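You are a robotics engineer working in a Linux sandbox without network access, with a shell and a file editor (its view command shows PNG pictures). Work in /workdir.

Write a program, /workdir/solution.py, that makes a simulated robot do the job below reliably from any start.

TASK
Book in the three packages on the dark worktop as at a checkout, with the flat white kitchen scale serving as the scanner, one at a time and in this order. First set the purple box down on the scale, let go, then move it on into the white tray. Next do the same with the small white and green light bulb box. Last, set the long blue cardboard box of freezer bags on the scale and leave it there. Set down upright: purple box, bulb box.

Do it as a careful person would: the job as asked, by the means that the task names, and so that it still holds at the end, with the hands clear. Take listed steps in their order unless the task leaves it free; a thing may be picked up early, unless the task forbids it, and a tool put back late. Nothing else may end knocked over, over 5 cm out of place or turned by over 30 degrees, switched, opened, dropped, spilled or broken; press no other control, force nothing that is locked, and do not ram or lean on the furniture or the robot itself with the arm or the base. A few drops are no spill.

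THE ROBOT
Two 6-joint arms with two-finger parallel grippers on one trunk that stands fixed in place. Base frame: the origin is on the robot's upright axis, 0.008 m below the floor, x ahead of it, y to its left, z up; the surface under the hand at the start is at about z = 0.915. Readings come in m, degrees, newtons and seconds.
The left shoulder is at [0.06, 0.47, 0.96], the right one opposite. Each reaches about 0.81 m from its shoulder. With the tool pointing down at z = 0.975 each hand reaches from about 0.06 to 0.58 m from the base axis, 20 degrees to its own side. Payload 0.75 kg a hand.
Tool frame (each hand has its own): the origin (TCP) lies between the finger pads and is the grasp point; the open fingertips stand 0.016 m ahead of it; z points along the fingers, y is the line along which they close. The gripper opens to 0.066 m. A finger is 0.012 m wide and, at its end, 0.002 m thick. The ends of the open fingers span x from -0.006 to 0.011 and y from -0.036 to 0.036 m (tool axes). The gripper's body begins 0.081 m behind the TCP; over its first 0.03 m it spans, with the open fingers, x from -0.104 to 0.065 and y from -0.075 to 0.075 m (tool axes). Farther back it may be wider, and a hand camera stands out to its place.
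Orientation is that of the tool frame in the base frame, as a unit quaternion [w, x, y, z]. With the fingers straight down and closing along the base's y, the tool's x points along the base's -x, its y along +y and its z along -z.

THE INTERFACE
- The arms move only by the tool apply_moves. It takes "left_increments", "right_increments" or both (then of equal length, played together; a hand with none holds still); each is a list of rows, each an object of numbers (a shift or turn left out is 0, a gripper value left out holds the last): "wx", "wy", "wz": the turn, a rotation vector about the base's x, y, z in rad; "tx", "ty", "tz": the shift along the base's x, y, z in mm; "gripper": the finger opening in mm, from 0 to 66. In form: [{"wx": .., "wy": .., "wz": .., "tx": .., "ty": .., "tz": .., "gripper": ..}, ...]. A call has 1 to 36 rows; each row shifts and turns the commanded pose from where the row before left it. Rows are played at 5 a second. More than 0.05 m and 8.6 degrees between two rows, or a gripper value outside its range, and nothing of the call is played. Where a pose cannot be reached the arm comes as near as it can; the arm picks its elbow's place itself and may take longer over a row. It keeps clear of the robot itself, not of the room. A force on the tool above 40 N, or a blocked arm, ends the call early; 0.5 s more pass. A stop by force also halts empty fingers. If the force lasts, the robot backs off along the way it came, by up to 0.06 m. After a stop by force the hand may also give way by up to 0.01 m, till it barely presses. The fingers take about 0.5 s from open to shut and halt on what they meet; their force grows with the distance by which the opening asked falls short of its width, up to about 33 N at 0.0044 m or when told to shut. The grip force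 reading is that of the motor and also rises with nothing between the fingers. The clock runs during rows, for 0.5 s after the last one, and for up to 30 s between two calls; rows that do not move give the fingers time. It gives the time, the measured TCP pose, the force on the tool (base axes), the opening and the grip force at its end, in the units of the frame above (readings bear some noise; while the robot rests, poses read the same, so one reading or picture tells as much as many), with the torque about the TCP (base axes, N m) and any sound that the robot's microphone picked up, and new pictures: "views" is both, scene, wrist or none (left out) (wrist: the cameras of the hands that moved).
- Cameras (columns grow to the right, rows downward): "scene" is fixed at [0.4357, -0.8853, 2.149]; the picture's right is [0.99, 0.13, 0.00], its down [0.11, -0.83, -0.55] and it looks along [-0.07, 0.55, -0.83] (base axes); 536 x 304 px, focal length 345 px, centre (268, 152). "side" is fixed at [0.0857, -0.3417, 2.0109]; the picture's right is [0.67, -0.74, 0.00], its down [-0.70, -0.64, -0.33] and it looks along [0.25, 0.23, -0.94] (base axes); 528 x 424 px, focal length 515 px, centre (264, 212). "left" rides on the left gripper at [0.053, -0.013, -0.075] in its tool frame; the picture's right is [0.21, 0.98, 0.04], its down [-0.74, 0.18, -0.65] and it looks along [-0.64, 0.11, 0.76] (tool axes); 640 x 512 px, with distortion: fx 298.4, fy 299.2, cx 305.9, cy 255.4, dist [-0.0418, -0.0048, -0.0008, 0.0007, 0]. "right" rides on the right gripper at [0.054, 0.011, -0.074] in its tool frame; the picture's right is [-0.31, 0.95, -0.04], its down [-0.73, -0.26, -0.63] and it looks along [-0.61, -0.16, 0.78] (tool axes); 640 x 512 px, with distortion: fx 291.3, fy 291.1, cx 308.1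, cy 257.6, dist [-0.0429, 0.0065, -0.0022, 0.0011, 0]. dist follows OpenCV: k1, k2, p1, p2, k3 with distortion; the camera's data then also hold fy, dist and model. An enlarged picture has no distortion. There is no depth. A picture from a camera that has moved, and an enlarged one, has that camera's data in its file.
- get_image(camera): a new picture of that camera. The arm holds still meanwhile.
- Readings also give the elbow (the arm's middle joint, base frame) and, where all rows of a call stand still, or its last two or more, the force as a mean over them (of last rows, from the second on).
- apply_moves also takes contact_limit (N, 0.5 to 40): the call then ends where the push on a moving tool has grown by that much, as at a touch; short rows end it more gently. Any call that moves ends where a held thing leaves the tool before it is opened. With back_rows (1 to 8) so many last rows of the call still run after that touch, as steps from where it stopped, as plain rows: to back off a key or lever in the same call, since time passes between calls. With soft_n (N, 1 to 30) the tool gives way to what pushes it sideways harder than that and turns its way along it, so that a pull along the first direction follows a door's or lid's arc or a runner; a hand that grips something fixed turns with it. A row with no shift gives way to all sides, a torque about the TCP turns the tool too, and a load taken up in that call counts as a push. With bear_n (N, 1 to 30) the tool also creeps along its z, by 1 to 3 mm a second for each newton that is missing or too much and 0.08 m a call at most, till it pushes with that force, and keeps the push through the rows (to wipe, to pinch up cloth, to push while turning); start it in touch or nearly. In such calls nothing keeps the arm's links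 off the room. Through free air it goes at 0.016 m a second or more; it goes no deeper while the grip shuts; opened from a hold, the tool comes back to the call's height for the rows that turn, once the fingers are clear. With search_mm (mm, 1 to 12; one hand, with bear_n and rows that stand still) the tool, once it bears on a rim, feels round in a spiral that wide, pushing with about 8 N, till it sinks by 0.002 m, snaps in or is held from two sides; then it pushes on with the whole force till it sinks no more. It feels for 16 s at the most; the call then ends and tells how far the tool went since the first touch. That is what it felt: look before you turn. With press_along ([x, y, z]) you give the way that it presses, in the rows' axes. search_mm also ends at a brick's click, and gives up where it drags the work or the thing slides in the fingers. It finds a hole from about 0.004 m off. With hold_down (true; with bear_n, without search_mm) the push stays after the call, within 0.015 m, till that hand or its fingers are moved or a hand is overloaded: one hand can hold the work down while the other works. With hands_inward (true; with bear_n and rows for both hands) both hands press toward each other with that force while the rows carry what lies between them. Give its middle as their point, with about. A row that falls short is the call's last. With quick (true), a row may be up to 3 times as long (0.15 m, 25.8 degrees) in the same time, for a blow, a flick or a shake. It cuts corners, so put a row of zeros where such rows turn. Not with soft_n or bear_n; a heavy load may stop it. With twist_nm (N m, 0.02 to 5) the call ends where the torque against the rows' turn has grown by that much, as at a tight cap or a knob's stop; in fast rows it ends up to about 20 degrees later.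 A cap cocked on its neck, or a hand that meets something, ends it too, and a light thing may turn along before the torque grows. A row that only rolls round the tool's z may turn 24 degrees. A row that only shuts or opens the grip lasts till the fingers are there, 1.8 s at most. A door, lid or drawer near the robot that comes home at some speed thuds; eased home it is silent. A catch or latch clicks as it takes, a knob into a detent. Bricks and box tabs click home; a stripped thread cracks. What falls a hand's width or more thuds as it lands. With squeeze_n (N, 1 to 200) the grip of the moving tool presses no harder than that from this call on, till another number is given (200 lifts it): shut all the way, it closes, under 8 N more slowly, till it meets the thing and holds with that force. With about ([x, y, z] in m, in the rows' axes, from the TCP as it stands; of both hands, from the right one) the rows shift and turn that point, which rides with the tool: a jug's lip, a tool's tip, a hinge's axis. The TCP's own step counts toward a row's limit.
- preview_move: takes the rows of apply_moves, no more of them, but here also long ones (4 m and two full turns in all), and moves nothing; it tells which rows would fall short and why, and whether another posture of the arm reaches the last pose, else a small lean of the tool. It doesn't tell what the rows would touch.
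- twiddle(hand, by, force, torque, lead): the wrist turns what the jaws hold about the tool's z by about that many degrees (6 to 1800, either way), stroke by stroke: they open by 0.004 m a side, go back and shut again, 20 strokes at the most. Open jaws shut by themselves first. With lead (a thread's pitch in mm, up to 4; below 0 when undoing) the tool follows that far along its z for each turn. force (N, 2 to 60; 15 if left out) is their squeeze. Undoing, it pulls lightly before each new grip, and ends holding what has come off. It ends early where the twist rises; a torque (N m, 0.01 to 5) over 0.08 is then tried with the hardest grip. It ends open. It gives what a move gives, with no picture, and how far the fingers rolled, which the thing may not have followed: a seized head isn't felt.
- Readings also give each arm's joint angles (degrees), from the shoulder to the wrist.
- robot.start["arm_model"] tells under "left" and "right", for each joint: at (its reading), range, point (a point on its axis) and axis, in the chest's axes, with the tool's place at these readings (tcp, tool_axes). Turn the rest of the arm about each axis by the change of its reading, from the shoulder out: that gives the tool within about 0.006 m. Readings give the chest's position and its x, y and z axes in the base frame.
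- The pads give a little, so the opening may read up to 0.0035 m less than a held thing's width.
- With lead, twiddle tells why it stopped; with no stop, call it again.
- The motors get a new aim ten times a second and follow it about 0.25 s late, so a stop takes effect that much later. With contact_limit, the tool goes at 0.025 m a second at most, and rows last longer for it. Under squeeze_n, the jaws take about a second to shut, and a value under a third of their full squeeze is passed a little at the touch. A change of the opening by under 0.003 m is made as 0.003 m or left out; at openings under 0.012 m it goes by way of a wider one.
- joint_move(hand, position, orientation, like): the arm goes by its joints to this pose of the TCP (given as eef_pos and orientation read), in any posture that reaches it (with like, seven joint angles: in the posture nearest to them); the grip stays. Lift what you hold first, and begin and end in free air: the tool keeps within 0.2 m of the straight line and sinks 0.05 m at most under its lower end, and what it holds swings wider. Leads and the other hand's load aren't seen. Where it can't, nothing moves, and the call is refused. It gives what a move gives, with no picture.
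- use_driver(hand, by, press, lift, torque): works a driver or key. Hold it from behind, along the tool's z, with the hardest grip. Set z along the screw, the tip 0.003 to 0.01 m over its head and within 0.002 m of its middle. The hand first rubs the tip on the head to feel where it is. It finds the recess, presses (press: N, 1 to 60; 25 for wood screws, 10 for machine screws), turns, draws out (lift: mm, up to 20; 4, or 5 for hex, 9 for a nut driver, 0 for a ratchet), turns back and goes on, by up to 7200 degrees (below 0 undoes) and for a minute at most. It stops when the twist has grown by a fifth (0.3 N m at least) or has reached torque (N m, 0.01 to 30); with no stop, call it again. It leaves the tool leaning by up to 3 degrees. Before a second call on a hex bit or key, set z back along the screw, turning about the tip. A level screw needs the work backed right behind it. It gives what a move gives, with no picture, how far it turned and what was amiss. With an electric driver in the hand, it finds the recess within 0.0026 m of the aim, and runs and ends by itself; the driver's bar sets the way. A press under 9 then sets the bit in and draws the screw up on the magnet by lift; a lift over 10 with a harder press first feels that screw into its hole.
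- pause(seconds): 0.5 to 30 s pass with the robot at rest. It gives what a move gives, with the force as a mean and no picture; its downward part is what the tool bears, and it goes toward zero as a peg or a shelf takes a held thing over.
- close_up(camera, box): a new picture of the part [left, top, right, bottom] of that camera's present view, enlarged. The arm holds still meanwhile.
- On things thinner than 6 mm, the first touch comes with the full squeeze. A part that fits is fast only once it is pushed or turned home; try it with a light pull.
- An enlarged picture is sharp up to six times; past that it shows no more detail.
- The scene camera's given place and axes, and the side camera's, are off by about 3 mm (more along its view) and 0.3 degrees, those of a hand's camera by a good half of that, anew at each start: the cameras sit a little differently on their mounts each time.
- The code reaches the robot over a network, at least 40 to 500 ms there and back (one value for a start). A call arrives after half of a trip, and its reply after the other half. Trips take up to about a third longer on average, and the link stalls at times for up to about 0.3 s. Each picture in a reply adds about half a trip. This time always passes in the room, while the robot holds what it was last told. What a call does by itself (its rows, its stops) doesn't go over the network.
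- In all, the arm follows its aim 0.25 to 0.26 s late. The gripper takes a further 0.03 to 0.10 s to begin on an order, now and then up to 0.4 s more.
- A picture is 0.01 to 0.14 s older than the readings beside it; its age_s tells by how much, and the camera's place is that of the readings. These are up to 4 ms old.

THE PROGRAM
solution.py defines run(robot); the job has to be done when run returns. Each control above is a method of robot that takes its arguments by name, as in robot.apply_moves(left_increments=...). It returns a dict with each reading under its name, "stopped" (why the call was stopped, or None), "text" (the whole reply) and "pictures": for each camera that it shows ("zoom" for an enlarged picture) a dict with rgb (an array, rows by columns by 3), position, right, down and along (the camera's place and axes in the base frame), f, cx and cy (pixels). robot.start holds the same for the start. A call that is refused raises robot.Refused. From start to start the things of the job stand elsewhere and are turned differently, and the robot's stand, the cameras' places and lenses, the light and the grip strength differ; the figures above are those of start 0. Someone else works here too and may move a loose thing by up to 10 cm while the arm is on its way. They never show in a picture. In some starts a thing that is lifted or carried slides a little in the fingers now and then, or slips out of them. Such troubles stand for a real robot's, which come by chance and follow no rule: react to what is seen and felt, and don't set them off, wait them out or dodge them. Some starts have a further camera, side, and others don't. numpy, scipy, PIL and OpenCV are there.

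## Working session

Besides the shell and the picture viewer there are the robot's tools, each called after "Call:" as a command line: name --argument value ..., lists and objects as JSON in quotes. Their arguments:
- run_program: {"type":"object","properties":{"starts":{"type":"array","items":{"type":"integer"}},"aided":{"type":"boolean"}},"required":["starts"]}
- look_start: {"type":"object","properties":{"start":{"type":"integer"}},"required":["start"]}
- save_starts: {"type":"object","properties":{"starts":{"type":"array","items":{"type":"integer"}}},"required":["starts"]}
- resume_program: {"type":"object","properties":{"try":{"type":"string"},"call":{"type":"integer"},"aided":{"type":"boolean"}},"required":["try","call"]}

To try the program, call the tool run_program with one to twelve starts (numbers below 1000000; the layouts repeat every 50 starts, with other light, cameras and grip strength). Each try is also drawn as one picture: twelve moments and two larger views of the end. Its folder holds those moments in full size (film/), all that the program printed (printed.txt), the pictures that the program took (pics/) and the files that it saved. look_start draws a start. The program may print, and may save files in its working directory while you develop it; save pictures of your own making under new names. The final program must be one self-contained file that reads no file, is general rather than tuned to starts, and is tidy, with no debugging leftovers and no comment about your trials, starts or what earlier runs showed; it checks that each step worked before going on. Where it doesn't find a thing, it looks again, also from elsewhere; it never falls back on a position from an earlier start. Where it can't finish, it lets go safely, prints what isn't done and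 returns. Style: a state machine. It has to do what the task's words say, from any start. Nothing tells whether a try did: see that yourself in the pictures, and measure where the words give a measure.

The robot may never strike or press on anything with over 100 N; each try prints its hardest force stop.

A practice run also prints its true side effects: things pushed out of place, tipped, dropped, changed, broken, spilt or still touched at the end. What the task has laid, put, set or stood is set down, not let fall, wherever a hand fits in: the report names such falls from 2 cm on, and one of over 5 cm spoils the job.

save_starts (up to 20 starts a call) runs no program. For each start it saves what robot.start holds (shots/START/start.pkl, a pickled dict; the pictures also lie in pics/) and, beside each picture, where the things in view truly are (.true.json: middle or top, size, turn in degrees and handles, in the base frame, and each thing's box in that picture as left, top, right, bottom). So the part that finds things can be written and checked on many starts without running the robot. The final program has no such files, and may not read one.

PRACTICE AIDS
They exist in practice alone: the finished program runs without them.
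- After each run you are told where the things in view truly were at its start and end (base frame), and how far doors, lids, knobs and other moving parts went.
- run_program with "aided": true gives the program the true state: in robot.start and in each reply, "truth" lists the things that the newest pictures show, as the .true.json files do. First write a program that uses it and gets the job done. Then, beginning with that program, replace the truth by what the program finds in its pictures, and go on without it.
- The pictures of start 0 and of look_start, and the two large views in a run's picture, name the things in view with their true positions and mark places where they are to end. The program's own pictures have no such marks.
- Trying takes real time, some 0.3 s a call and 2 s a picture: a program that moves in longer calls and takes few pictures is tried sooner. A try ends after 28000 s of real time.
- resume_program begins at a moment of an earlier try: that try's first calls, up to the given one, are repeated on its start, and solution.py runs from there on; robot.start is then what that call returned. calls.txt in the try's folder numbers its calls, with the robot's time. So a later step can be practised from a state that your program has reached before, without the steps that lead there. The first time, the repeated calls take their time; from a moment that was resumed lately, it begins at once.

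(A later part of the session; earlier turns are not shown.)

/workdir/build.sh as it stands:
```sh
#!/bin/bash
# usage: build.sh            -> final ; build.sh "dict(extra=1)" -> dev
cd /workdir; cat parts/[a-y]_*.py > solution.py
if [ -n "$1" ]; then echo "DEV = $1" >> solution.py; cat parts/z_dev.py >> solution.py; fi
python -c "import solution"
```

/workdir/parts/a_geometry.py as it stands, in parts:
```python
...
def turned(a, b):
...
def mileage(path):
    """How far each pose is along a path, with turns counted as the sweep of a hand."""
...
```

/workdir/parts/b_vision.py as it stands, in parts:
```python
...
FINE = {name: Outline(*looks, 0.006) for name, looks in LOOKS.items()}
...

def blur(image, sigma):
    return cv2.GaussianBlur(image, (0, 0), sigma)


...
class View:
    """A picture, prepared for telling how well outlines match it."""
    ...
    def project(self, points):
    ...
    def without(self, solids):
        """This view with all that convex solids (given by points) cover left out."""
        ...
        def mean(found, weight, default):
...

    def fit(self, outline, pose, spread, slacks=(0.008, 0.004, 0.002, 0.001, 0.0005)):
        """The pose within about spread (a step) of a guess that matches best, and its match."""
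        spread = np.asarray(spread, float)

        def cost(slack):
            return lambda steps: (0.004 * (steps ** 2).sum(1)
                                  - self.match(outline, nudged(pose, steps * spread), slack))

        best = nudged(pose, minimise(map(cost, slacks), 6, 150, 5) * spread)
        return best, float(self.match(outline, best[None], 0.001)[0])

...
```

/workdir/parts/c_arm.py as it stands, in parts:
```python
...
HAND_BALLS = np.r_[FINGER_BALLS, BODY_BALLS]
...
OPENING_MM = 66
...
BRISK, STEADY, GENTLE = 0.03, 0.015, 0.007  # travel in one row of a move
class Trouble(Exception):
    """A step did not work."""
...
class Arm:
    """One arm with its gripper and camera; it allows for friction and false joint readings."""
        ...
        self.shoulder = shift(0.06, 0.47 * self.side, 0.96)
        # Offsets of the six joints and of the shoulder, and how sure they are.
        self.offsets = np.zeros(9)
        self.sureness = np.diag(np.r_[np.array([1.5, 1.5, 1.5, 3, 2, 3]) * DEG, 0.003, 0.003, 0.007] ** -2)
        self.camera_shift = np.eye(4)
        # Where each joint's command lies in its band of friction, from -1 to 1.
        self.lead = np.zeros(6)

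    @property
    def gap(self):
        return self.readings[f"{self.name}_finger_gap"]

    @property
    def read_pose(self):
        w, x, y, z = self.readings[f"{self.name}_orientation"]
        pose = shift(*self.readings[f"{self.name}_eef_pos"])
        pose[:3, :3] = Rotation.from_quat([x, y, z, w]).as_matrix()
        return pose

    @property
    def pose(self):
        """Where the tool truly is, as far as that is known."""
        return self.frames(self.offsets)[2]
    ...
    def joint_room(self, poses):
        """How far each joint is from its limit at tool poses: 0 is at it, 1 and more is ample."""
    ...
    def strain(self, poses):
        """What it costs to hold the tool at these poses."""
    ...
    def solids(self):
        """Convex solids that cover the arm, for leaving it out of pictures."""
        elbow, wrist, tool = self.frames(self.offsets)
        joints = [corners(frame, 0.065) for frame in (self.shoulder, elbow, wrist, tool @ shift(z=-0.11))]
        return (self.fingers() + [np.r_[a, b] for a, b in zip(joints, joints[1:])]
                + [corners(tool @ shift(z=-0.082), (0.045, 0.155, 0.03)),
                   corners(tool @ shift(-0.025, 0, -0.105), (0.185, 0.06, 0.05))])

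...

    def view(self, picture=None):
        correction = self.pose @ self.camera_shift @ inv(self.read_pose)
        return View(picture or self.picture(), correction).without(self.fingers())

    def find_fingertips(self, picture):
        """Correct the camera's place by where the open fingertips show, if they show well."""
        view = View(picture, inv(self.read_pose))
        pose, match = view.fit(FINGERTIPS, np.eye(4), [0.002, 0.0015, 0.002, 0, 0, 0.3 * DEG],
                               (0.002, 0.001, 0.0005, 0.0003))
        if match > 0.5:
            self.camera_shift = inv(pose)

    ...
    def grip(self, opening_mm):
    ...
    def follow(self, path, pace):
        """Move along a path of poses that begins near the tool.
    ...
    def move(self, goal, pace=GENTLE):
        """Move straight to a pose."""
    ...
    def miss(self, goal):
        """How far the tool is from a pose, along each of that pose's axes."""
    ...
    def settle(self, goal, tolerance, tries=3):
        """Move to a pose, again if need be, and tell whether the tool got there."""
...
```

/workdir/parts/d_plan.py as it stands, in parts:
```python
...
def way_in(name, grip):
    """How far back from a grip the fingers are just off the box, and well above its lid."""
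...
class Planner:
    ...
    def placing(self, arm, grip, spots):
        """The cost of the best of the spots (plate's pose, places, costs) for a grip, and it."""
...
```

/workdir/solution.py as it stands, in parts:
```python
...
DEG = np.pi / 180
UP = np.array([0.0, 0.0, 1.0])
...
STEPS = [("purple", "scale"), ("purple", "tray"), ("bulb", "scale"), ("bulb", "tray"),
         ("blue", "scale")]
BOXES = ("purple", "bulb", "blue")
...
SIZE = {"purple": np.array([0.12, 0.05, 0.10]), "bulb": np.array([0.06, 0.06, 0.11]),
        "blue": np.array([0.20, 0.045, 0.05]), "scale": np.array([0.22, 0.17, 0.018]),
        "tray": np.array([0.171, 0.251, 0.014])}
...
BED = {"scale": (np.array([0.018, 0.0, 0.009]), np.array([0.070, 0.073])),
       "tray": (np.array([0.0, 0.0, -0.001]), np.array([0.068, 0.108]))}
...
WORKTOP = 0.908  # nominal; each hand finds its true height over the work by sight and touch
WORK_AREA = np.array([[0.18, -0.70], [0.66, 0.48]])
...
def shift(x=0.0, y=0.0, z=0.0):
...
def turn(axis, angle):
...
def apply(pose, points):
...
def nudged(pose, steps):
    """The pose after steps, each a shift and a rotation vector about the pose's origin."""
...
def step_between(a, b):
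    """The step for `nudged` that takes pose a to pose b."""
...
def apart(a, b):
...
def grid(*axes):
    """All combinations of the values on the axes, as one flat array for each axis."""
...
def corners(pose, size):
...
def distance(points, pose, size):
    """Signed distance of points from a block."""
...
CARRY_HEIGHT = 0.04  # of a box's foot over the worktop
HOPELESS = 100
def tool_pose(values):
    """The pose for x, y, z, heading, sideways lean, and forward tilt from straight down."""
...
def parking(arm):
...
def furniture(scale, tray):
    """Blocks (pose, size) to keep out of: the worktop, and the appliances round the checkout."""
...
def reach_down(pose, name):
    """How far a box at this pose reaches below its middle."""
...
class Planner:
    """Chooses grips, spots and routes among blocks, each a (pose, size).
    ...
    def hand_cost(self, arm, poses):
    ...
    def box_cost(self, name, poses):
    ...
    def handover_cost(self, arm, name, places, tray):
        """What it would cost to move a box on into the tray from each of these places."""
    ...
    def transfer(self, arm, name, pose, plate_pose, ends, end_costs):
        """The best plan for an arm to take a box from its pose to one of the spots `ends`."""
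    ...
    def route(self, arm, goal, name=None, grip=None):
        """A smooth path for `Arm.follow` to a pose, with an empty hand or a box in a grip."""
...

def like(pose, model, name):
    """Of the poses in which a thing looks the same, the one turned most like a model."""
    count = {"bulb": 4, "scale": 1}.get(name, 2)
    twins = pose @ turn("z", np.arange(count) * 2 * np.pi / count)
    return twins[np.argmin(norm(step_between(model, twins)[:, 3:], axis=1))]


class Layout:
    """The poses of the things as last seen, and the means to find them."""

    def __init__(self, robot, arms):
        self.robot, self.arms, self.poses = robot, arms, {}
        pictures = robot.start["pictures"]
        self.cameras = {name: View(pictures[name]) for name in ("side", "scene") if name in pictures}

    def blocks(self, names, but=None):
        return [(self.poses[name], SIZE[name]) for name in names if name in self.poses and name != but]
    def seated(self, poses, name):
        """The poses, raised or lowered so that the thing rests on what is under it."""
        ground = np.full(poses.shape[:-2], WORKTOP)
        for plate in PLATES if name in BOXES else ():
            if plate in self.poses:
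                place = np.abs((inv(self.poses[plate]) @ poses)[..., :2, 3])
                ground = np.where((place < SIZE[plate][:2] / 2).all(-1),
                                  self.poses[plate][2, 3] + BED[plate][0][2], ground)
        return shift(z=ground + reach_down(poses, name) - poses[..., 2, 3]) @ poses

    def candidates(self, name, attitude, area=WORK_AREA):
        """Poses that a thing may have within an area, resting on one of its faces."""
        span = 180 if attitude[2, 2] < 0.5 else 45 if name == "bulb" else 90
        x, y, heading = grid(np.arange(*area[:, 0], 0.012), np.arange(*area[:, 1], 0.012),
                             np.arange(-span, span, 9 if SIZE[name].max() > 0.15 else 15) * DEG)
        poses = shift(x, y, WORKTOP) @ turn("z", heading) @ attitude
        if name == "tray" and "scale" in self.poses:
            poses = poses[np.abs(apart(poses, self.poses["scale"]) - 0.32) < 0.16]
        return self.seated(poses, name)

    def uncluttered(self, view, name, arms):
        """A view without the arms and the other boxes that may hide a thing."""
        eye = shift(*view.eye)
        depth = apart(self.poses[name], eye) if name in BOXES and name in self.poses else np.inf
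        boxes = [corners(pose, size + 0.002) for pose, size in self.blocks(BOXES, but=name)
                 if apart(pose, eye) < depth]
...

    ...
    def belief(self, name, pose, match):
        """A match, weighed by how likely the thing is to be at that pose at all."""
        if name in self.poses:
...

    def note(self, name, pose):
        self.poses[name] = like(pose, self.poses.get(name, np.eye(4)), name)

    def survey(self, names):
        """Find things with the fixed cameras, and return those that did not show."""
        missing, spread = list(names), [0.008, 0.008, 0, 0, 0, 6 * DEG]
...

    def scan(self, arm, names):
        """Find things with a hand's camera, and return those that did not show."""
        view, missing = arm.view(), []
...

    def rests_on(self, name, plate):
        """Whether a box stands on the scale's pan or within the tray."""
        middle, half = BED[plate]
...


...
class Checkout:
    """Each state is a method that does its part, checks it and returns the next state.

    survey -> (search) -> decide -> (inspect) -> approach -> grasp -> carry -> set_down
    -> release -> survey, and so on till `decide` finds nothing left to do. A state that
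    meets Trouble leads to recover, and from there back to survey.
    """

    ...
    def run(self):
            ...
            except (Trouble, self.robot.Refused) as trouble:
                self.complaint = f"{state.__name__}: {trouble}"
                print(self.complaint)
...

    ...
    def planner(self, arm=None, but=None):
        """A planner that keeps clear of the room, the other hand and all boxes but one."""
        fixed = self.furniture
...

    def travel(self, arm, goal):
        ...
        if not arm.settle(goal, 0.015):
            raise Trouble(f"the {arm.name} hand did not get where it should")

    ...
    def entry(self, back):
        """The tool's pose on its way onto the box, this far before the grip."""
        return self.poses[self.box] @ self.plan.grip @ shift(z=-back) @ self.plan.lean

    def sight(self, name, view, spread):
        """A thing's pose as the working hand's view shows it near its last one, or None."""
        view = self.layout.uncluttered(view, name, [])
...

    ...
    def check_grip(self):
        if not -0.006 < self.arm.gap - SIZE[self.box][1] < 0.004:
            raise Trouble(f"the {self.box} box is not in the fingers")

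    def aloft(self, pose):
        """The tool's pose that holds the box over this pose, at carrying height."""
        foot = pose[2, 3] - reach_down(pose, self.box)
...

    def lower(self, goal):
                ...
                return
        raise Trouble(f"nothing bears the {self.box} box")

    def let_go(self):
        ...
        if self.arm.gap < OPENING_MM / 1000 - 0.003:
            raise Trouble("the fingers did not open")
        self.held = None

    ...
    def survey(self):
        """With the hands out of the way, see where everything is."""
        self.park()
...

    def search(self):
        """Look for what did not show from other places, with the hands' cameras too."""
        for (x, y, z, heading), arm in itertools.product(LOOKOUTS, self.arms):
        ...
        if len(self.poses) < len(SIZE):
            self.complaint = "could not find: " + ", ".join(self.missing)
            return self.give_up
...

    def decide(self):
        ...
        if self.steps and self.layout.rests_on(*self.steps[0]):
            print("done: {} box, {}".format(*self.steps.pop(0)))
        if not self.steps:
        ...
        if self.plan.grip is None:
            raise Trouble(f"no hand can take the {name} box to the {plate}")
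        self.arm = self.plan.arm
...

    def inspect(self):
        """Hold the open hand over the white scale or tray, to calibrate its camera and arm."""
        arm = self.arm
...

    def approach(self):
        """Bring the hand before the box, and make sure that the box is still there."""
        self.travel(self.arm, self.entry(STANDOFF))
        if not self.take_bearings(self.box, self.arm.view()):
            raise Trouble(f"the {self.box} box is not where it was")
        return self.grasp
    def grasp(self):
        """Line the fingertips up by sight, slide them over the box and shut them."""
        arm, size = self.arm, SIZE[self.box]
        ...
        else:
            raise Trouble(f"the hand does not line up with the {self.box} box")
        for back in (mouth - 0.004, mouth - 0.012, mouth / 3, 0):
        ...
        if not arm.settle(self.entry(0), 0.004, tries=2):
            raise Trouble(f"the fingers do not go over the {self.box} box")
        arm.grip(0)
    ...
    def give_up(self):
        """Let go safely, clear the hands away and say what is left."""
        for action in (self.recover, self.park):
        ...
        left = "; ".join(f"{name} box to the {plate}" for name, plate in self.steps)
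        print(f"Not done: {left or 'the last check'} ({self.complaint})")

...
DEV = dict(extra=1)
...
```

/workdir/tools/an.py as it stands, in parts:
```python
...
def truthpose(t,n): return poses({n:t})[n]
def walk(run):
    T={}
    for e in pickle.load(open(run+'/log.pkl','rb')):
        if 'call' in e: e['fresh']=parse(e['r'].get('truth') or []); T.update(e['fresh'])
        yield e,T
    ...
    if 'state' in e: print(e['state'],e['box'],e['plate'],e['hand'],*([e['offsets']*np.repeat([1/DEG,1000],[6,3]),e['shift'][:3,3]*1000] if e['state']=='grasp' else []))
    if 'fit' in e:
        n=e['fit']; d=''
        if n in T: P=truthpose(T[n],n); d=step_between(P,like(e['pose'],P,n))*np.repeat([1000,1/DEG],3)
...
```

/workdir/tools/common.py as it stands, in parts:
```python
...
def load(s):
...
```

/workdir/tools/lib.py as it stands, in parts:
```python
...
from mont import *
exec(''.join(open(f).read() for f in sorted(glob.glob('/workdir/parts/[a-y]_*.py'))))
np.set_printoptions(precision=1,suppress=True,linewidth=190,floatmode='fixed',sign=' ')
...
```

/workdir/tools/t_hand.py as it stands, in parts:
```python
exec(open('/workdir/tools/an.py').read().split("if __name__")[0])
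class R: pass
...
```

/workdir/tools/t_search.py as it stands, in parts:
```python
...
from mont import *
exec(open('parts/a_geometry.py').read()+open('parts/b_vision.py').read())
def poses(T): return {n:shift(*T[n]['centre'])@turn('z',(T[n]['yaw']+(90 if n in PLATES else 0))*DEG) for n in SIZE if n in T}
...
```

```bash
cd /workdir && cat > parts/e_layout.py <<'E'
# ---------------------------------------------------------------- where things are

SURE, FAIR = 0.55, 0.42  # matches that need no second look, and that will do after one
LYING = {"purple": [turn("x", np.pi / 2), turn("y", np.pi / 2)],
         "bulb": [turn("y", np.pi / 2)], "blue": [turn("x", np.pi / 2)]}


def like(pose, model, name):
    """Of the poses in which a thing looks the same, the one turned most like a model."""
    count = {"bulb": 4, "scale": 1}.get(name, 2)
    twins = pose @ turn("z", np.arange(count) * 2 * np.pi / count)
    return twins[np.argmin(turned(model, twins))]


class Layout:
    """The poses of the things as last seen, and the means to find them."""

    def __init__(self, robot, arms):
        self.robot, self.arms, self.poses = robot, arms, {}
        pictures = robot.start["pictures"]
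        self.cameras = {name: View(pictures[name]) for name in ("side", "scene") if name in pictures}

    def blocks(self, names, but=None):
        return [(self.poses[name], SIZE[name]) for name in names if name in self.poses and name != but]

    def note(self, name, pose):
        self.poses[name] = like(pose, self.poses.get(name, np.eye(4)), name)

    def seated(self, poses, name):
        """The poses, raised or lowered so that the thing rests on what is under it."""
        ground = np.full(poses.shape[:-2], WORKTOP)
        for plate in PLATES if name in BOXES else ():
            if plate in self.poses:
                place = np.abs((inv(self.poses[plate]) @ poses)[..., :2, 3])
                ground = np.where((place < SIZE[plate][:2] / 2).all(-1),
                                  self.poses[plate][2, 3] + BED[plate][0][2], ground)
        return shift(z=ground + reach_down(poses, name) - poses[..., 2, 3]) @ poses

    def candidates(self, name, attitude, area):
        """Poses that a thing may have within an area, resting on one of its faces."""
        span = 180 if attitude[2, 2] < 0.5 else 45 if name == "bulb" else 90
        headings = np.arange(-span, span, 9 if SIZE[name].max() > 0.15 else 15) * DEG
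        x, y, heading = grid(np.arange(*area[:, 0], 0.012), np.arange(*area[:, 1], 0.012), headings)
        poses = shift(x, y, WORKTOP) @ turn("z", heading) @ attitude
        return self.seated(poses, name)

    def belief(self, name, pose, match):
        """A match, weighed by how likely the thing is to be at that pose at all."""
        others = self.blocks(PLATES if name in PLATES else BOXES, but=name)
        if any(distance(pose[None, :3, 3], *block) < 0 for block in others):
            return match - 0.4
        last = self.poses.get(name)
        if last is not None and apart(pose, last) < 0.02 and turned(like(pose, last, name), last) < 0.2:
            return match + 0.1
        return match - 0.08 * (pose[2, 2] < 0.5)

    def uncluttered(self, view, name, arms):
        """A view without the arms and the other boxes that may hide a thing."""
        eye = shift(*view.eye)
        depth = apart(self.poses[name], eye) if name in BOXES and name in self.poses else np.inf
        boxes = [corners(pose, size + 0.002) for pose, size in self.blocks(BOXES, but=name)
                 if apart(pose, eye) < depth]
        return view.without(boxes + [solid for arm in arms for solid in arm.solids()])

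    def close_up(self, camera, area):
        """A fixed camera's enlarged view of an area of the worktop and of what stands on it."""
        whole = self.cameras[camera]
        space = corners(shift(*area.mean(0), WORKTOP + 0.06), np.r_[area[1] - area[0], 0.12])
        pixels, limit = whole.project(space), np.array(whole.free.shape[::-1])
        low = np.clip(pixels.min(0), 0, limit - 40)
        high = np.clip(pixels.max(0), low + 40, limit)
        reply = self.robot.close_up(camera=camera, box=np.r_[low, high].astype(int).tolist())
        return View(reply["pictures"]["zoom"])

    def seek(self, view, name, area, spread=(0.008, 0.008, 0, 0, 0, 6 * DEG)):
        """Where in an area a view may show a thing: sightings, the likeliest first."""
        fits = view.search(name, self.candidates(name, np.eye(4), area), spread, 3)
        if name in self.poses:
            fits.append(view.fit(FINE[name], self.seated(levelled(self.poses[name]), name), spread))
        if max(self.belief(name, *fit) for fit in fits) < SURE:
            for attitude in LYING.get(name, []):
                fits += view.search(name, self.candidates(name, attitude, area), spread, 2)
        return ranked(Sighting(self.belief(name, *fit), fit[0]) for fit in fits)

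    def find(self, camera, wide, name):
        """The best sighting of a thing by a fixed camera, which zooms in while in doubt."""
        sightings = self.seek(self.uncluttered(wide, name, self.arms), name, WORK_AREA)
        places = [sighting.pose for sighting in sightings[:2]]
        places += [self.poses[other] for other in (name,) + PLATES if other in self.poses]
        enough, square = SURE, np.array([[-1], [1]])
        while places and sightings[0].belief < enough:
            area = places[0][:2, 3] + 0.08 * square
            near = self.close_up(camera, area + SIZE[name].max() / 2 * square)
            sightings = ranked(sightings + self.seek(self.uncluttered(near, name, self.arms), name, area))
            enough, places = FAIR, [place for place in places if apart(place, places[0]) > 0.04]
        return sightings[0]

    def accept(self, name, sighting):
        if sighting.belief >= FAIR:
            self.note(name, sighting.pose)
        return sighting.belief >= FAIR

    def survey(self, names):
        """Find things with the fixed cameras, and return those that did not show."""
        for camera in self.cameras:
            if names:
                wide = self.close_up(camera, WORK_AREA)
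                names = [name for name in names if not self.accept(name, self.find(camera, wide, name))]
        return names

    def scan(self, arm, names):
        """Find things with a hand's camera, and return those that did not show."""
        view, spread = arm.view(), np.repeat([0.01, 4 * DEG], 3)
        return [name for name in names if not self.accept(
            name, self.seek(self.uncluttered(view, name, []), name, WORK_AREA, spread)[0])]

    def rests_on(self, name, plate):
        """Whether a box stands on the scale's pan or within the tray."""
        middle, half = BED[plate]
        pose = inv(self.poses[plate] @ shift(*middle)) @ self.poses[name]
        upright = name == "blue" or pose[2, 2] > np.cos(10 * DEG)
        if plate == "scale":
            return upright and (np.abs(pose[:2, 3]) < half - 0.02).all()
        return upright and (np.abs(corners(pose, SIZE[name])[:, :2]) < half + 0.008).all()


E
python - <<'E'
def sub(f,a,b,cnt=1):
    s=open('/workdir/parts/'+f).read(); assert a in s,(f,a); open('/workdir/parts/'+f,'w').write(s.replace(a,b,cnt))
sub('e_layout.py','''

def like(''','''Sighting = namedtuple("Sighting", "belief pose")


def ranked(sightings):
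    return sorted(sightings, key=lambda sighting: -sighting.belief)


def levelled(pose):
    """The pose, tipped so that its steepest axis is plumb."""
    axis = pose[:3, np.argmax(np.abs(pose[2, :3]))]
    return nudged(pose, np.r_[0, 0, 0, np.cross(axis * np.sign(axis[2]), UP)])


def like(''')
E
cat > parts/f_job.py <<'E'
# ---------------------------------------------------------------- the state machine

ATTEMPTS = 7  # at one step
LEG = 0.08  # how far a box is carried between two looks at it
LOOKOUTS = [(0.27, 0.30, 0), (0.25, 0.45, 20), (0.27, 0.15, -40)]  # x, y, heading of the left hand


class Checkout:
    """Each state is a method that does its part, checks it and returns the next state.

    survey -> (search) -> decide -> choose -> (inspect) -> approach -> grasp -> carry
    -> aim -> set_down -> release -> survey, and so on till `decide` finds nothing left to do.
    A state that meets Trouble leads to recover.
    """

    def __init__(self, robot):
        self.robot = robot
        self.right, self.left = self.arms = [Arm(robot, "right"), Arm(robot, "left")]
        self.layout = Layout(robot, self.arms)
        self.poses = self.layout.poses
        self.furniture = None
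        self.steps = list(STEPS)
        self.attempts = Counter()
        self.missing, self.inspected = [], set()
        self.box = self.plate = self.plan = self.arm = None
        self.held = None  # the grip on the box while it is in the hand
        self.complaint = None

    def run(self):
        state = self.survey
        while state:
            try:
                state = state()
            except (Trouble, self.robot.Refused) as trouble:
                self.complaint = f"{state.__name__}: {trouble}"
                print(self.complaint)
                state = self.recover if self.may_try("recover", 3 * ATTEMPTS) else self.give_up

    # ---- helpers

    def may_try(self, what, limit=ATTEMPTS):
        self.attempts[what] += 1
        return self.attempts[what] <= limit

    def planner(self, arm=None, but=None):
        """A planner that keeps clear of the room, the other hand and all boxes but one."""
        fixed = self.furniture
        if fixed is None:
            ahead = max(0.45, apply(arm.pose, HAND_BALLS[:, :3])[:, 0].max() + 0.05)
            fixed = [(shift(z=WORKTOP - 0.36), (3, 3, 1)), (shift(ahead + 0.5), (1, 3, 4))]
        hands = [(other.pose @ shift(-0.025, 0, -0.1), (0.19, 0.15, 0.24))
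                 for other in self.arms if arm and other is not arm]
        return Planner(fixed + hands, self.layout.blocks(BOXES, but), self.layout.blocks(PLATES))

    def spots(self):
        """The places for the box on its plate, with what each would cost now and later."""
        planner, plate = self.planner(but=self.box), self.poses[self.plate]
        places, costs = spots(self.box, self.plate)
        costs += planner.box_cost(self.box, plate @ places)
        if self.plate == "scale" and (self.box, "tray") in self.steps:
            onward = planner.handover_cost(self.left, self.box, plate @ places, self.poses["tray"])
            costs += np.minimum(onward, 20)
        return plate, places, costs

    def travel(self, arm, goal):
        arm.follow(self.planner(arm).route(arm, goal), BRISK)
        if not arm.settle(goal, 0.015):
            raise Trouble(f"the {arm.name} hand did not get where it should")

    def park(self):
        for arm in self.arms:
            if apart(arm.pose, parking(arm)) > 0.03:
                self.travel(arm, parking(arm))

    def entry(self, back):
        """The tool's pose on its way onto the box, this far before the grip."""
        return self.poses[self.box] @ self.plan.grip @ shift(z=-back) @ self.plan.lean

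    def sight(self, name, view, spread):
        """A thing's pose as the working hand's view shows it near its last one, or None."""
        view, spread = self.layout.uncluttered(view, name, []), np.repeat([spread, 3 * DEG], 3)
        fits = [view.fit(FINE[name], self.poses[name], spread, SLACKS[first:]) for first in (0, 1, 2)]
        pose, match = max(fits, key=lambda fit: fit[1])
        return pose if match >= FAIR else None

    def sight_box(self, spread, learn=False):
        """Update the box's pose by the hand's camera, after learning from where it showed."""
        arm, pose = self.arm, self.sight(self.box, self.arm.view(), spread)
        if pose is None:
            self.layout.doubted.add(self.box)
            raise Trouble(f"the {self.box} box is not where it was")
        from_tool = inv(arm.pose) @ pose
        if learn:
            arm.learn(self.poses[self.box] @ inv(from_tool))
        self.poses[self.box] = arm.pose @ from_tool

    def holding(self):
        return -0.006 < self.arm.gap - SIZE[self.box][1] < 0.004

    def check_grip(self):
        if not self.holding():
            raise Trouble(f"the {self.box} box is not in the fingers")

    def slid(self):
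        """Look at the box in the fingers. If it has slid, note how it is held now."""
        self.check_grip()
        arm, outline, before = self.arm, FINE[self.box], inv(self.held)
        view = arm.view(frame=arm.pose)
        _, to_beat = view.fit(outline, before, np.repeat([0.001, 0.5 * DEG], 3), SLACKS[3:])
        spread = [0.008, 0.001, 0.008, 1 * DEG, 6 * DEG, 1 * DEG]
        guesses = inv(arm.pose) @ shift(z=[0, -0.015]) @ arm.pose @ before
        pose, match = max((view.fit(outline, guess, spread) for guess in guesses), key=lambda fit: fit[1])
        changed = apart(inv(pose), self.held) > 0.005 or turned(pose, before) > 4 * DEG
        changed = changed and match > max(to_beat + 0.08, 0.3)
        if changed:
            self.held = inv(pose)
        self.poses[self.box] = arm.pose @ inv(self.held)
        return changed

    def choose_spot(self):
        """Choose the spot anew for the box as it is held."""
        cost, spot = self.planner(but=self.box).placing(self.arm, self.held, self.spots())
        if cost < HOPELESS:
            self.plan = self.plan._replace(spot=spot)

    def aloft(self, pose):
        """The tool's pose that holds the box over this pose, at carrying height."""
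        foot = pose[2, 3] - reach_down(pose, self.box)
        return shift(z=WORKTOP + CARRY_HEIGHT - foot) @ pose @ self.held

    def lower(self, goal):
        """Bring the tool down over a pose in small steps; tell whether something bears the box.

        That shows as the tool lagging behind its steps, and as more push than friction gives.
        """
        arm, lag = self.arm, 0.0
        while arm.pose[2, 3] > goal[2, 3] - 0.025:
            height = arm.pose[2, 3] - goal[2, 3]
            if height > 0.016 and lag < 0.002:
                arm.move(shift(z=height - 0.007) @ goal)
            else:
                arm.move(shift(z=-0.004) @ arm.pose)
            sunk = height + goal[2, 3] - arm.pose[2, 3]
            lag = max(0.0, lag + 0.0034 - sunk)
            signs = lag / 0.0055 + max(0.0, arm.push - 8) / 7 * (lag > 0.001)
            if signs > 1 + max(0.0, height - 0.012) / 0.012:
                arm.move(shift(z=0.0005) @ arm.pose)
                return True
        return False

    def put_down(self):
        """Lower the box onto whatever is under it, if it is still held."""
        held, self.held = self.held, None
        if held is not None and self.holding():
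            self.lower(self.layout.seated(self.arm.pose @ inv(held), self.box) @ held)
        if held is not None:
            self.poses[self.box] = self.layout.seated(self.arm.pose @ inv(held), self.box)
            self.layout.doubted.add(self.box)

    def let_go(self):
        self.arm.grip(OPENING_MM)
        if self.arm.gap < OPENING_MM / 1000 - 0.003:
            raise Trouble("the fingers did not open")
        self.held = None

    def withdraw(self):
        """Draw the open hand back along its fingers and above the box, as its joints allow."""
        arm, start, box = self.arm, self.arm.pose, self.poses[self.box]
        lid = box[2, 3] + reach_down(box, self.box)
        for back in (0.01, 0.025, 0.045, 0.07, 0.09, 0.11):
            fingertips = (arm.pose @ shift(z=0.016))[2, 3]
            if fingertips < lid + 0.012 and arm.joint_room(start @ shift(z=-back)).min() > -0.2:
                arm.move(start @ shift(z=-back))

    # ---- states

    def survey(self):
        """With the hands out of the way, see where everything is."""
        self.park()
        self.missing = self.layout.survey(PLATES + ("purple", "blue", "bulb"))
        return self.search if self.missing else self.decide

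    def search(self):
        """Look for what did not show from other places, with the hands' cameras too."""
        for (x, y, heading), arm in itertools.product(LOOKOUTS, self.arms):
            if self.missing:
                self.travel(arm, tool_pose([x, y * arm.side, 1.16, heading * DEG * arm.side, 0, 0]))
                self.missing = self.layout.survey(self.layout.scan(arm, self.missing))
                self.park()
        if self.missing:
            self.complaint = "could not find: " + ", ".join(self.missing)
            return self.give_up
        return self.decide

    def decide(self):
        """Tick off the step that is seen to be done, and take up the next."""
        if self.furniture is None:
            self.furniture = furniture(self.poses["scale"], self.poses["tray"])
        if self.steps and self.layout.rests_on(*self.steps[0]):
            print("done: {} box, {}".format(*self.steps.pop(0)))
        if not self.steps:
            self.steps = [step for step in dict(STEPS).items() if not self.layout.rests_on(*step)]
        if not self.steps:
            return None
        return self.choose if self.may_try(self.steps[0]) else self.give_up

    def choose(self):
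        """Choose hand, grip and spot. What no hand can take to the tray goes by the scale."""
        self.box, goal = self.steps[0]
        for self.plate in dict.fromkeys([goal, "scale"]):
            planner, choice = self.planner(but=self.box), self.spots()
            plans = [planner.transfer(arm, self.box, self.poses[self.box], choice) for arm in self.arms]
            self.plan = min(plans, key=lambda plan: plan.cost)
            if self.plan.cost < HOPELESS:
                self.arm = self.plan.arm
                return self.approach if self.arm in self.inspected else self.inspect
        raise Trouble(f"no hand can take the {self.box} box")

    def inspect(self):
        """Hold the open hand over the white scale or tray, to calibrate its camera and arm."""
        arm, plate = self.arm, self.poses[self.plate]
        self.inspected.add(arm)
        toward = (plate - arm.shoulder)[:2, 3]
        back, tilt = grid(np.arange(0.06, 0.25, 0.02), np.arange(0, 31, 5) * DEG)
        stands = (shift(*plate[:3, 3]) @ turn("z", np.arctan2(toward[1], toward[0]))
                  @ shift(-back, 0, 0.16) @ turn("y", np.pi - tilt))
        aside = np.arctan2(back, 0.145) - tilt - 27 * DEG
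        costs = self.planner(arm).hand_cost(arm, stands) + 20 * aside ** 2 + back
        self.travel(arm, stands[np.argmin(costs)])
        picture = arm.picture()
        arm.find_fingertips(picture)
        pose = self.sight(self.plate, arm.view(picture), 0.01)
        if pose is not None:
            arm.learn(plate @ inv(pose) @ arm.pose)
        return self.choose

    def approach(self):
        """Bring the hand before the box, and make sure that the box is still there."""
        mouth, standoff = way_in(self.box, self.plan.grip)
        backs = np.linspace(mouth + 0.01, standoff, 6)
        back = backs[np.argmin(self.arm.strain(self.entry(backs)) - 100 * backs)]
        self.travel(self.arm, self.entry(back))
        self.sight_box(0.01, learn=True)
        return self.grasp

    def grasp(self):
        """Line the fingertips up by sight, slide them over the box and shut them."""
        arm, (mouth, _) = self.arm, way_in(self.box, self.plan.grip)
        play = OPENING_MM / 1000 - SIZE[self.box][1]
        tolerance = np.array([0.004, min(0.003, play / 6), 0.003])
        arm.move(self.entry(mouth + 0.008))
        for _ in range(4):
            arm.settle(self.entry(mouth), tolerance, tries=5)
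            self.sight_box(0.004)
            if (arm.miss(self.entry(mouth)) < 1.3 * tolerance).all():
                break
        else:
            raise Trouble(f"the hand does not line up with the {self.box} box")
        for back in (mouth - 0.004, mouth - 0.012, mouth / 3, 0):
            arm.move(self.entry(back))
        if not arm.settle(self.entry(0), 0.004, tries=2):
            raise Trouble(f"the fingers do not go over the {self.box} box")
        arm.grip(0)
        self.check_grip()
        self.held, self.attempts["carry"] = self.plan.grip, 0
        return self.carry

    def carry(self):
        """Lift the box a little and take it over its spot, watching that it does not slide."""
        arm = self.arm
        if not self.may_try("carry"):
            raise Trouble(f"the {self.box} box cannot be carried")
        arm.settle(self.aloft(arm.pose @ inv(self.held)), 0.004)
        goal = self.aloft(self.poses[self.plate] @ self.plan.spot)
        path = self.planner(arm, but=self.box).route(arm, goal, self.box, self.held)
        along = mileage(path)
        stops = np.searchsorted(along, np.linspace(0, along[-1], int(along[-1] / LEG) + 2))
        legs = [path[first:last + 1] for first, last in zip(stops, stops[1:])]
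        while not self.slid():
            if not legs:
                return self.aim
            arm.follow(legs.pop(0), STEADY)
        print(f"the {self.box} box slid in the fingers")
        self.choose_spot()
        return self.carry

    def aim(self):
        """Make sure that the scale or tray is still there."""
        before = self.poses[self.plate]
        self.layout.survey([self.plate])
        if apart(before, self.poses[self.plate]) < 0.02:
            self.poses[self.plate] = before
            return self.set_down
        print(f"the {self.plate} has been moved")
        self.layout.survey([name for name in BOXES if name != self.box])
        self.choose_spot()
        return self.carry

    def set_down(self):
        """Lower the box till it stands."""
        place = self.poses[self.plate] @ self.plan.spot
        if not self.lower(place @ self.held):
            raise Trouble(f"nothing bears the {self.box} box")
        self.poses[self.box] = place
        return self.release

    def release(self):
        """Let go, draw back and see that the box stays."""
        self.let_go()
        self.withdraw()
        self.sight_box(0.008)
        return self.survey

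    def recover(self):
        """Carry on with a box that is still held. Failing that, let go and look afresh."""
        if self.held is not None and self.holding() and self.may_try("carry", 4):
            return self.carry
        if self.arm:
            self.put_down()
            self.let_go()
            self.withdraw()
        return self.survey

    def give_up(self):
        """Let go safely, clear the hands away and say what is left."""
        for action in [self.put_down, self.let_go, self.withdraw] * bool(self.arm) + [self.park]:
            try:
                action()
            except (Trouble, self.robot.Refused) as trouble:
                print(trouble)
        left = "; ".join(f"{name} box to the {plate}" for name, plate in self.steps)
        print(f"Not done: {left or 'the last check'} ({self.complaint})")


def run(robot):
    Checkout(robot).run()
E
cat > tools/ed.py <<'E'
def sub(f,a,b,cnt=1):
    s=open('/workdir/parts/'+f).read(); assert a in s,(f,a); open('/workdir/parts/'+f,'w').write(s.replace(a,b,cnt))
def between(f,a,b,new):
    s=open('/workdir/parts/'+f).read(); i=s.index(a); j=s.index(b,i) if b else len(s); open('/workdir/parts/'+f,'w').write(s[:i]+new+s[j:])
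E
python - <<'E'
exec(open('/workdir/tools/ed.py').read())
sub('e_layout.py','''        self.robot, self.arms, self.poses = robot, arms, {}
''','''        self.robot, self.arms, self.poses = robot, arms, {}
        self.doubted = set()  # things that seem to have left their last pose
''')
sub('e_layout.py','''np.eye(4)), name)

    def seated''','''np.eye(4)), name)
        self.doubted.discard(name)

    def seated''')
sub('e_layout.py','last = self.poses.get(name)\n','last = None if name in self.doubted else self.poses.get(name)\n')
between('c_arm.py','    def view(','    def find_fingertips','''    def view(self, picture=None, frame=np.eye(4)):
        """The hand camera's view without the fingers, for poses that are given in a frame."""
        correction = inv(frame) @ self.pose @ self.camera_shift @ inv(self.read_pose)
        fingers = [apply(inv(frame), finger) for finger in self.fingers()]
        return View(picture or self.picture(), correction).without(fingers)

''')
sub('c_arm.py','''    @property
    def read_pose''','''    @property
    def push(self):
        """The upward force on the tool, with the joints' friction in it."""
        return self.readings[f"{self.name}_contact_force"][2]

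    @property
    def read_pose''')
sub('b_vision.py','slacks=(0.008, 0.004, 0.002, 0.001, 0.0005)','slacks=SLACKS')
sub('b_vision.py','def blur(','''SLACKS = (0.008, 0.004, 0.002, 0.001, 0.0005)  # a fit narrows down through these


def blur(''')
E
cat > parts/z_dev.py <<'E'


# ---- DEV ONLY
import pickle, time, traceback, resource
class LOG:
    f = None
    def append(e):
        LOG.f = LOG.f or open('log.pkl', 'wb'); pickle.dump(e, LOG.f); LOG.f.flush()
np.set_printoptions(precision=1, suppress=True, linewidth=190, floatmode='fixed', sign=' ')
class Tap:
    def __init__(s, robot):
        s._r = robot; s.Refused = robot.Refused; s.start = dict(robot.start)
        if DEV.get('noside'): s.start['pictures'] = {k: v for k, v in s.start['pictures'].items() if k != 'side'}
        LOG.append(dict(call='start', kw={}, r=s.start))
    def __getattr__(s, n):
        def f(**kw):
            r = getattr(s._r, n)(**kw); LOG.append(dict(call=n, kw=kw, r=r)); return r
        return f
def wrap(cls, name, after=None, before=None):
    old = getattr(cls, name)
    def new(self, *a, **k):
        if before: before(self, *a, **k)
        out = old(self, *a, **k)
        if after: after(self, out, *a, **k)
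        return out
    new.__name__ = name; setattr(cls, name, new)
def snap(s, tag):
    LOG.append(dict(state=tag, box=s.box, plate=s.plate, hand=s.arm and s.arm.name, pose=s.arm and s.arm.pose, poses=dict(s.poses), held=s.held, offsets=s.arm and s.arm.offsets, shift=s.arm and s.arm.camera_shift,
                    plan=s.plan and s.plan._replace(arm=None)._asdict(), t=time.process_time(), mem=resource.getrusage(0).ru_maxrss))
for n in 'survey search decide choose inspect approach grasp carry aim set_down release recover give_up'.split():
    if hasattr(Checkout, n): wrap(Checkout, n, before=lambda s, n=n: snap(s, n))
NAMES = {id(v): k for k, v in FINE.items()}
wrap(View, 'fit', lambda s, out, o, p, *a, **k: LOG.append(dict(fit=NAMES.get(id(o), 'tips'), guess=p, pose=out[0], match=out[1], matrix=s.matrix, eye=s.eye)))
wrap(Layout, 'accept', lambda s, out, n, g: LOG.append(dict(accept=n, ok=out, pose=g.pose, belief=g.belief)))
_learn = Arm.learn
def learn(s, p):
    o, m = s.offsets, step_between(s.pose, p); _learn(s, p); LOG.append(dict(learn=o is not s.offsets, miss=m))
Arm.learn = learn
def run(robot):
    c = Checkout(Tap(robot))
    try: c.run(); snap(c, 'end')
    except Exception: print(traceback.format_exc()[-900:])
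E
python - <<'E'
s=open('/workdir/tools/an.py').read()
s=s.replace("""    for e in pickle.load(open(run+'/log.pkl','rb')):
""","""    for e in entries(run):
""").replace("def walk(run):","""def entries(run):
    f=open(run+'/log.pkl','rb')
    while 1:
        try: e=pickle.load(f)
        except EOFError: return
        yield from e if type(e) is list else [e]
def walk(run):""")
s=s.replace("    if 'fit' in e:\n","""    if 'learn' in e: print('      learn',e['learn'],e['miss']*np.repeat([1000,1/DEG],3))
    if 'accept' in e:
        n=e['accept']; P=truthpose(T[n],n) if n in T else np.eye(4); print(f"      accept {n} {e['belief']:.2f}",step_between(P,like(e['pose'],P,n))*np.repeat([1000,1/DEG],3))
    if 'fit' in e and e['eye'][2]<0: print(f"      inhand {e['match']:.2f}",step_between(inv(st['held']),e['pose'])*np.repeat([1000,1/DEG],3))
    elif 'fit' in e and e['eye'][2]<1.5 and st['state']!='search':
""")
open('/workdir/tools/an.py','w').write(s)
E
./build.sh "dict()" && python -m pyflakes solution.py 2>&1 | head
```

```text
python3.13: No module named pyflakes
```

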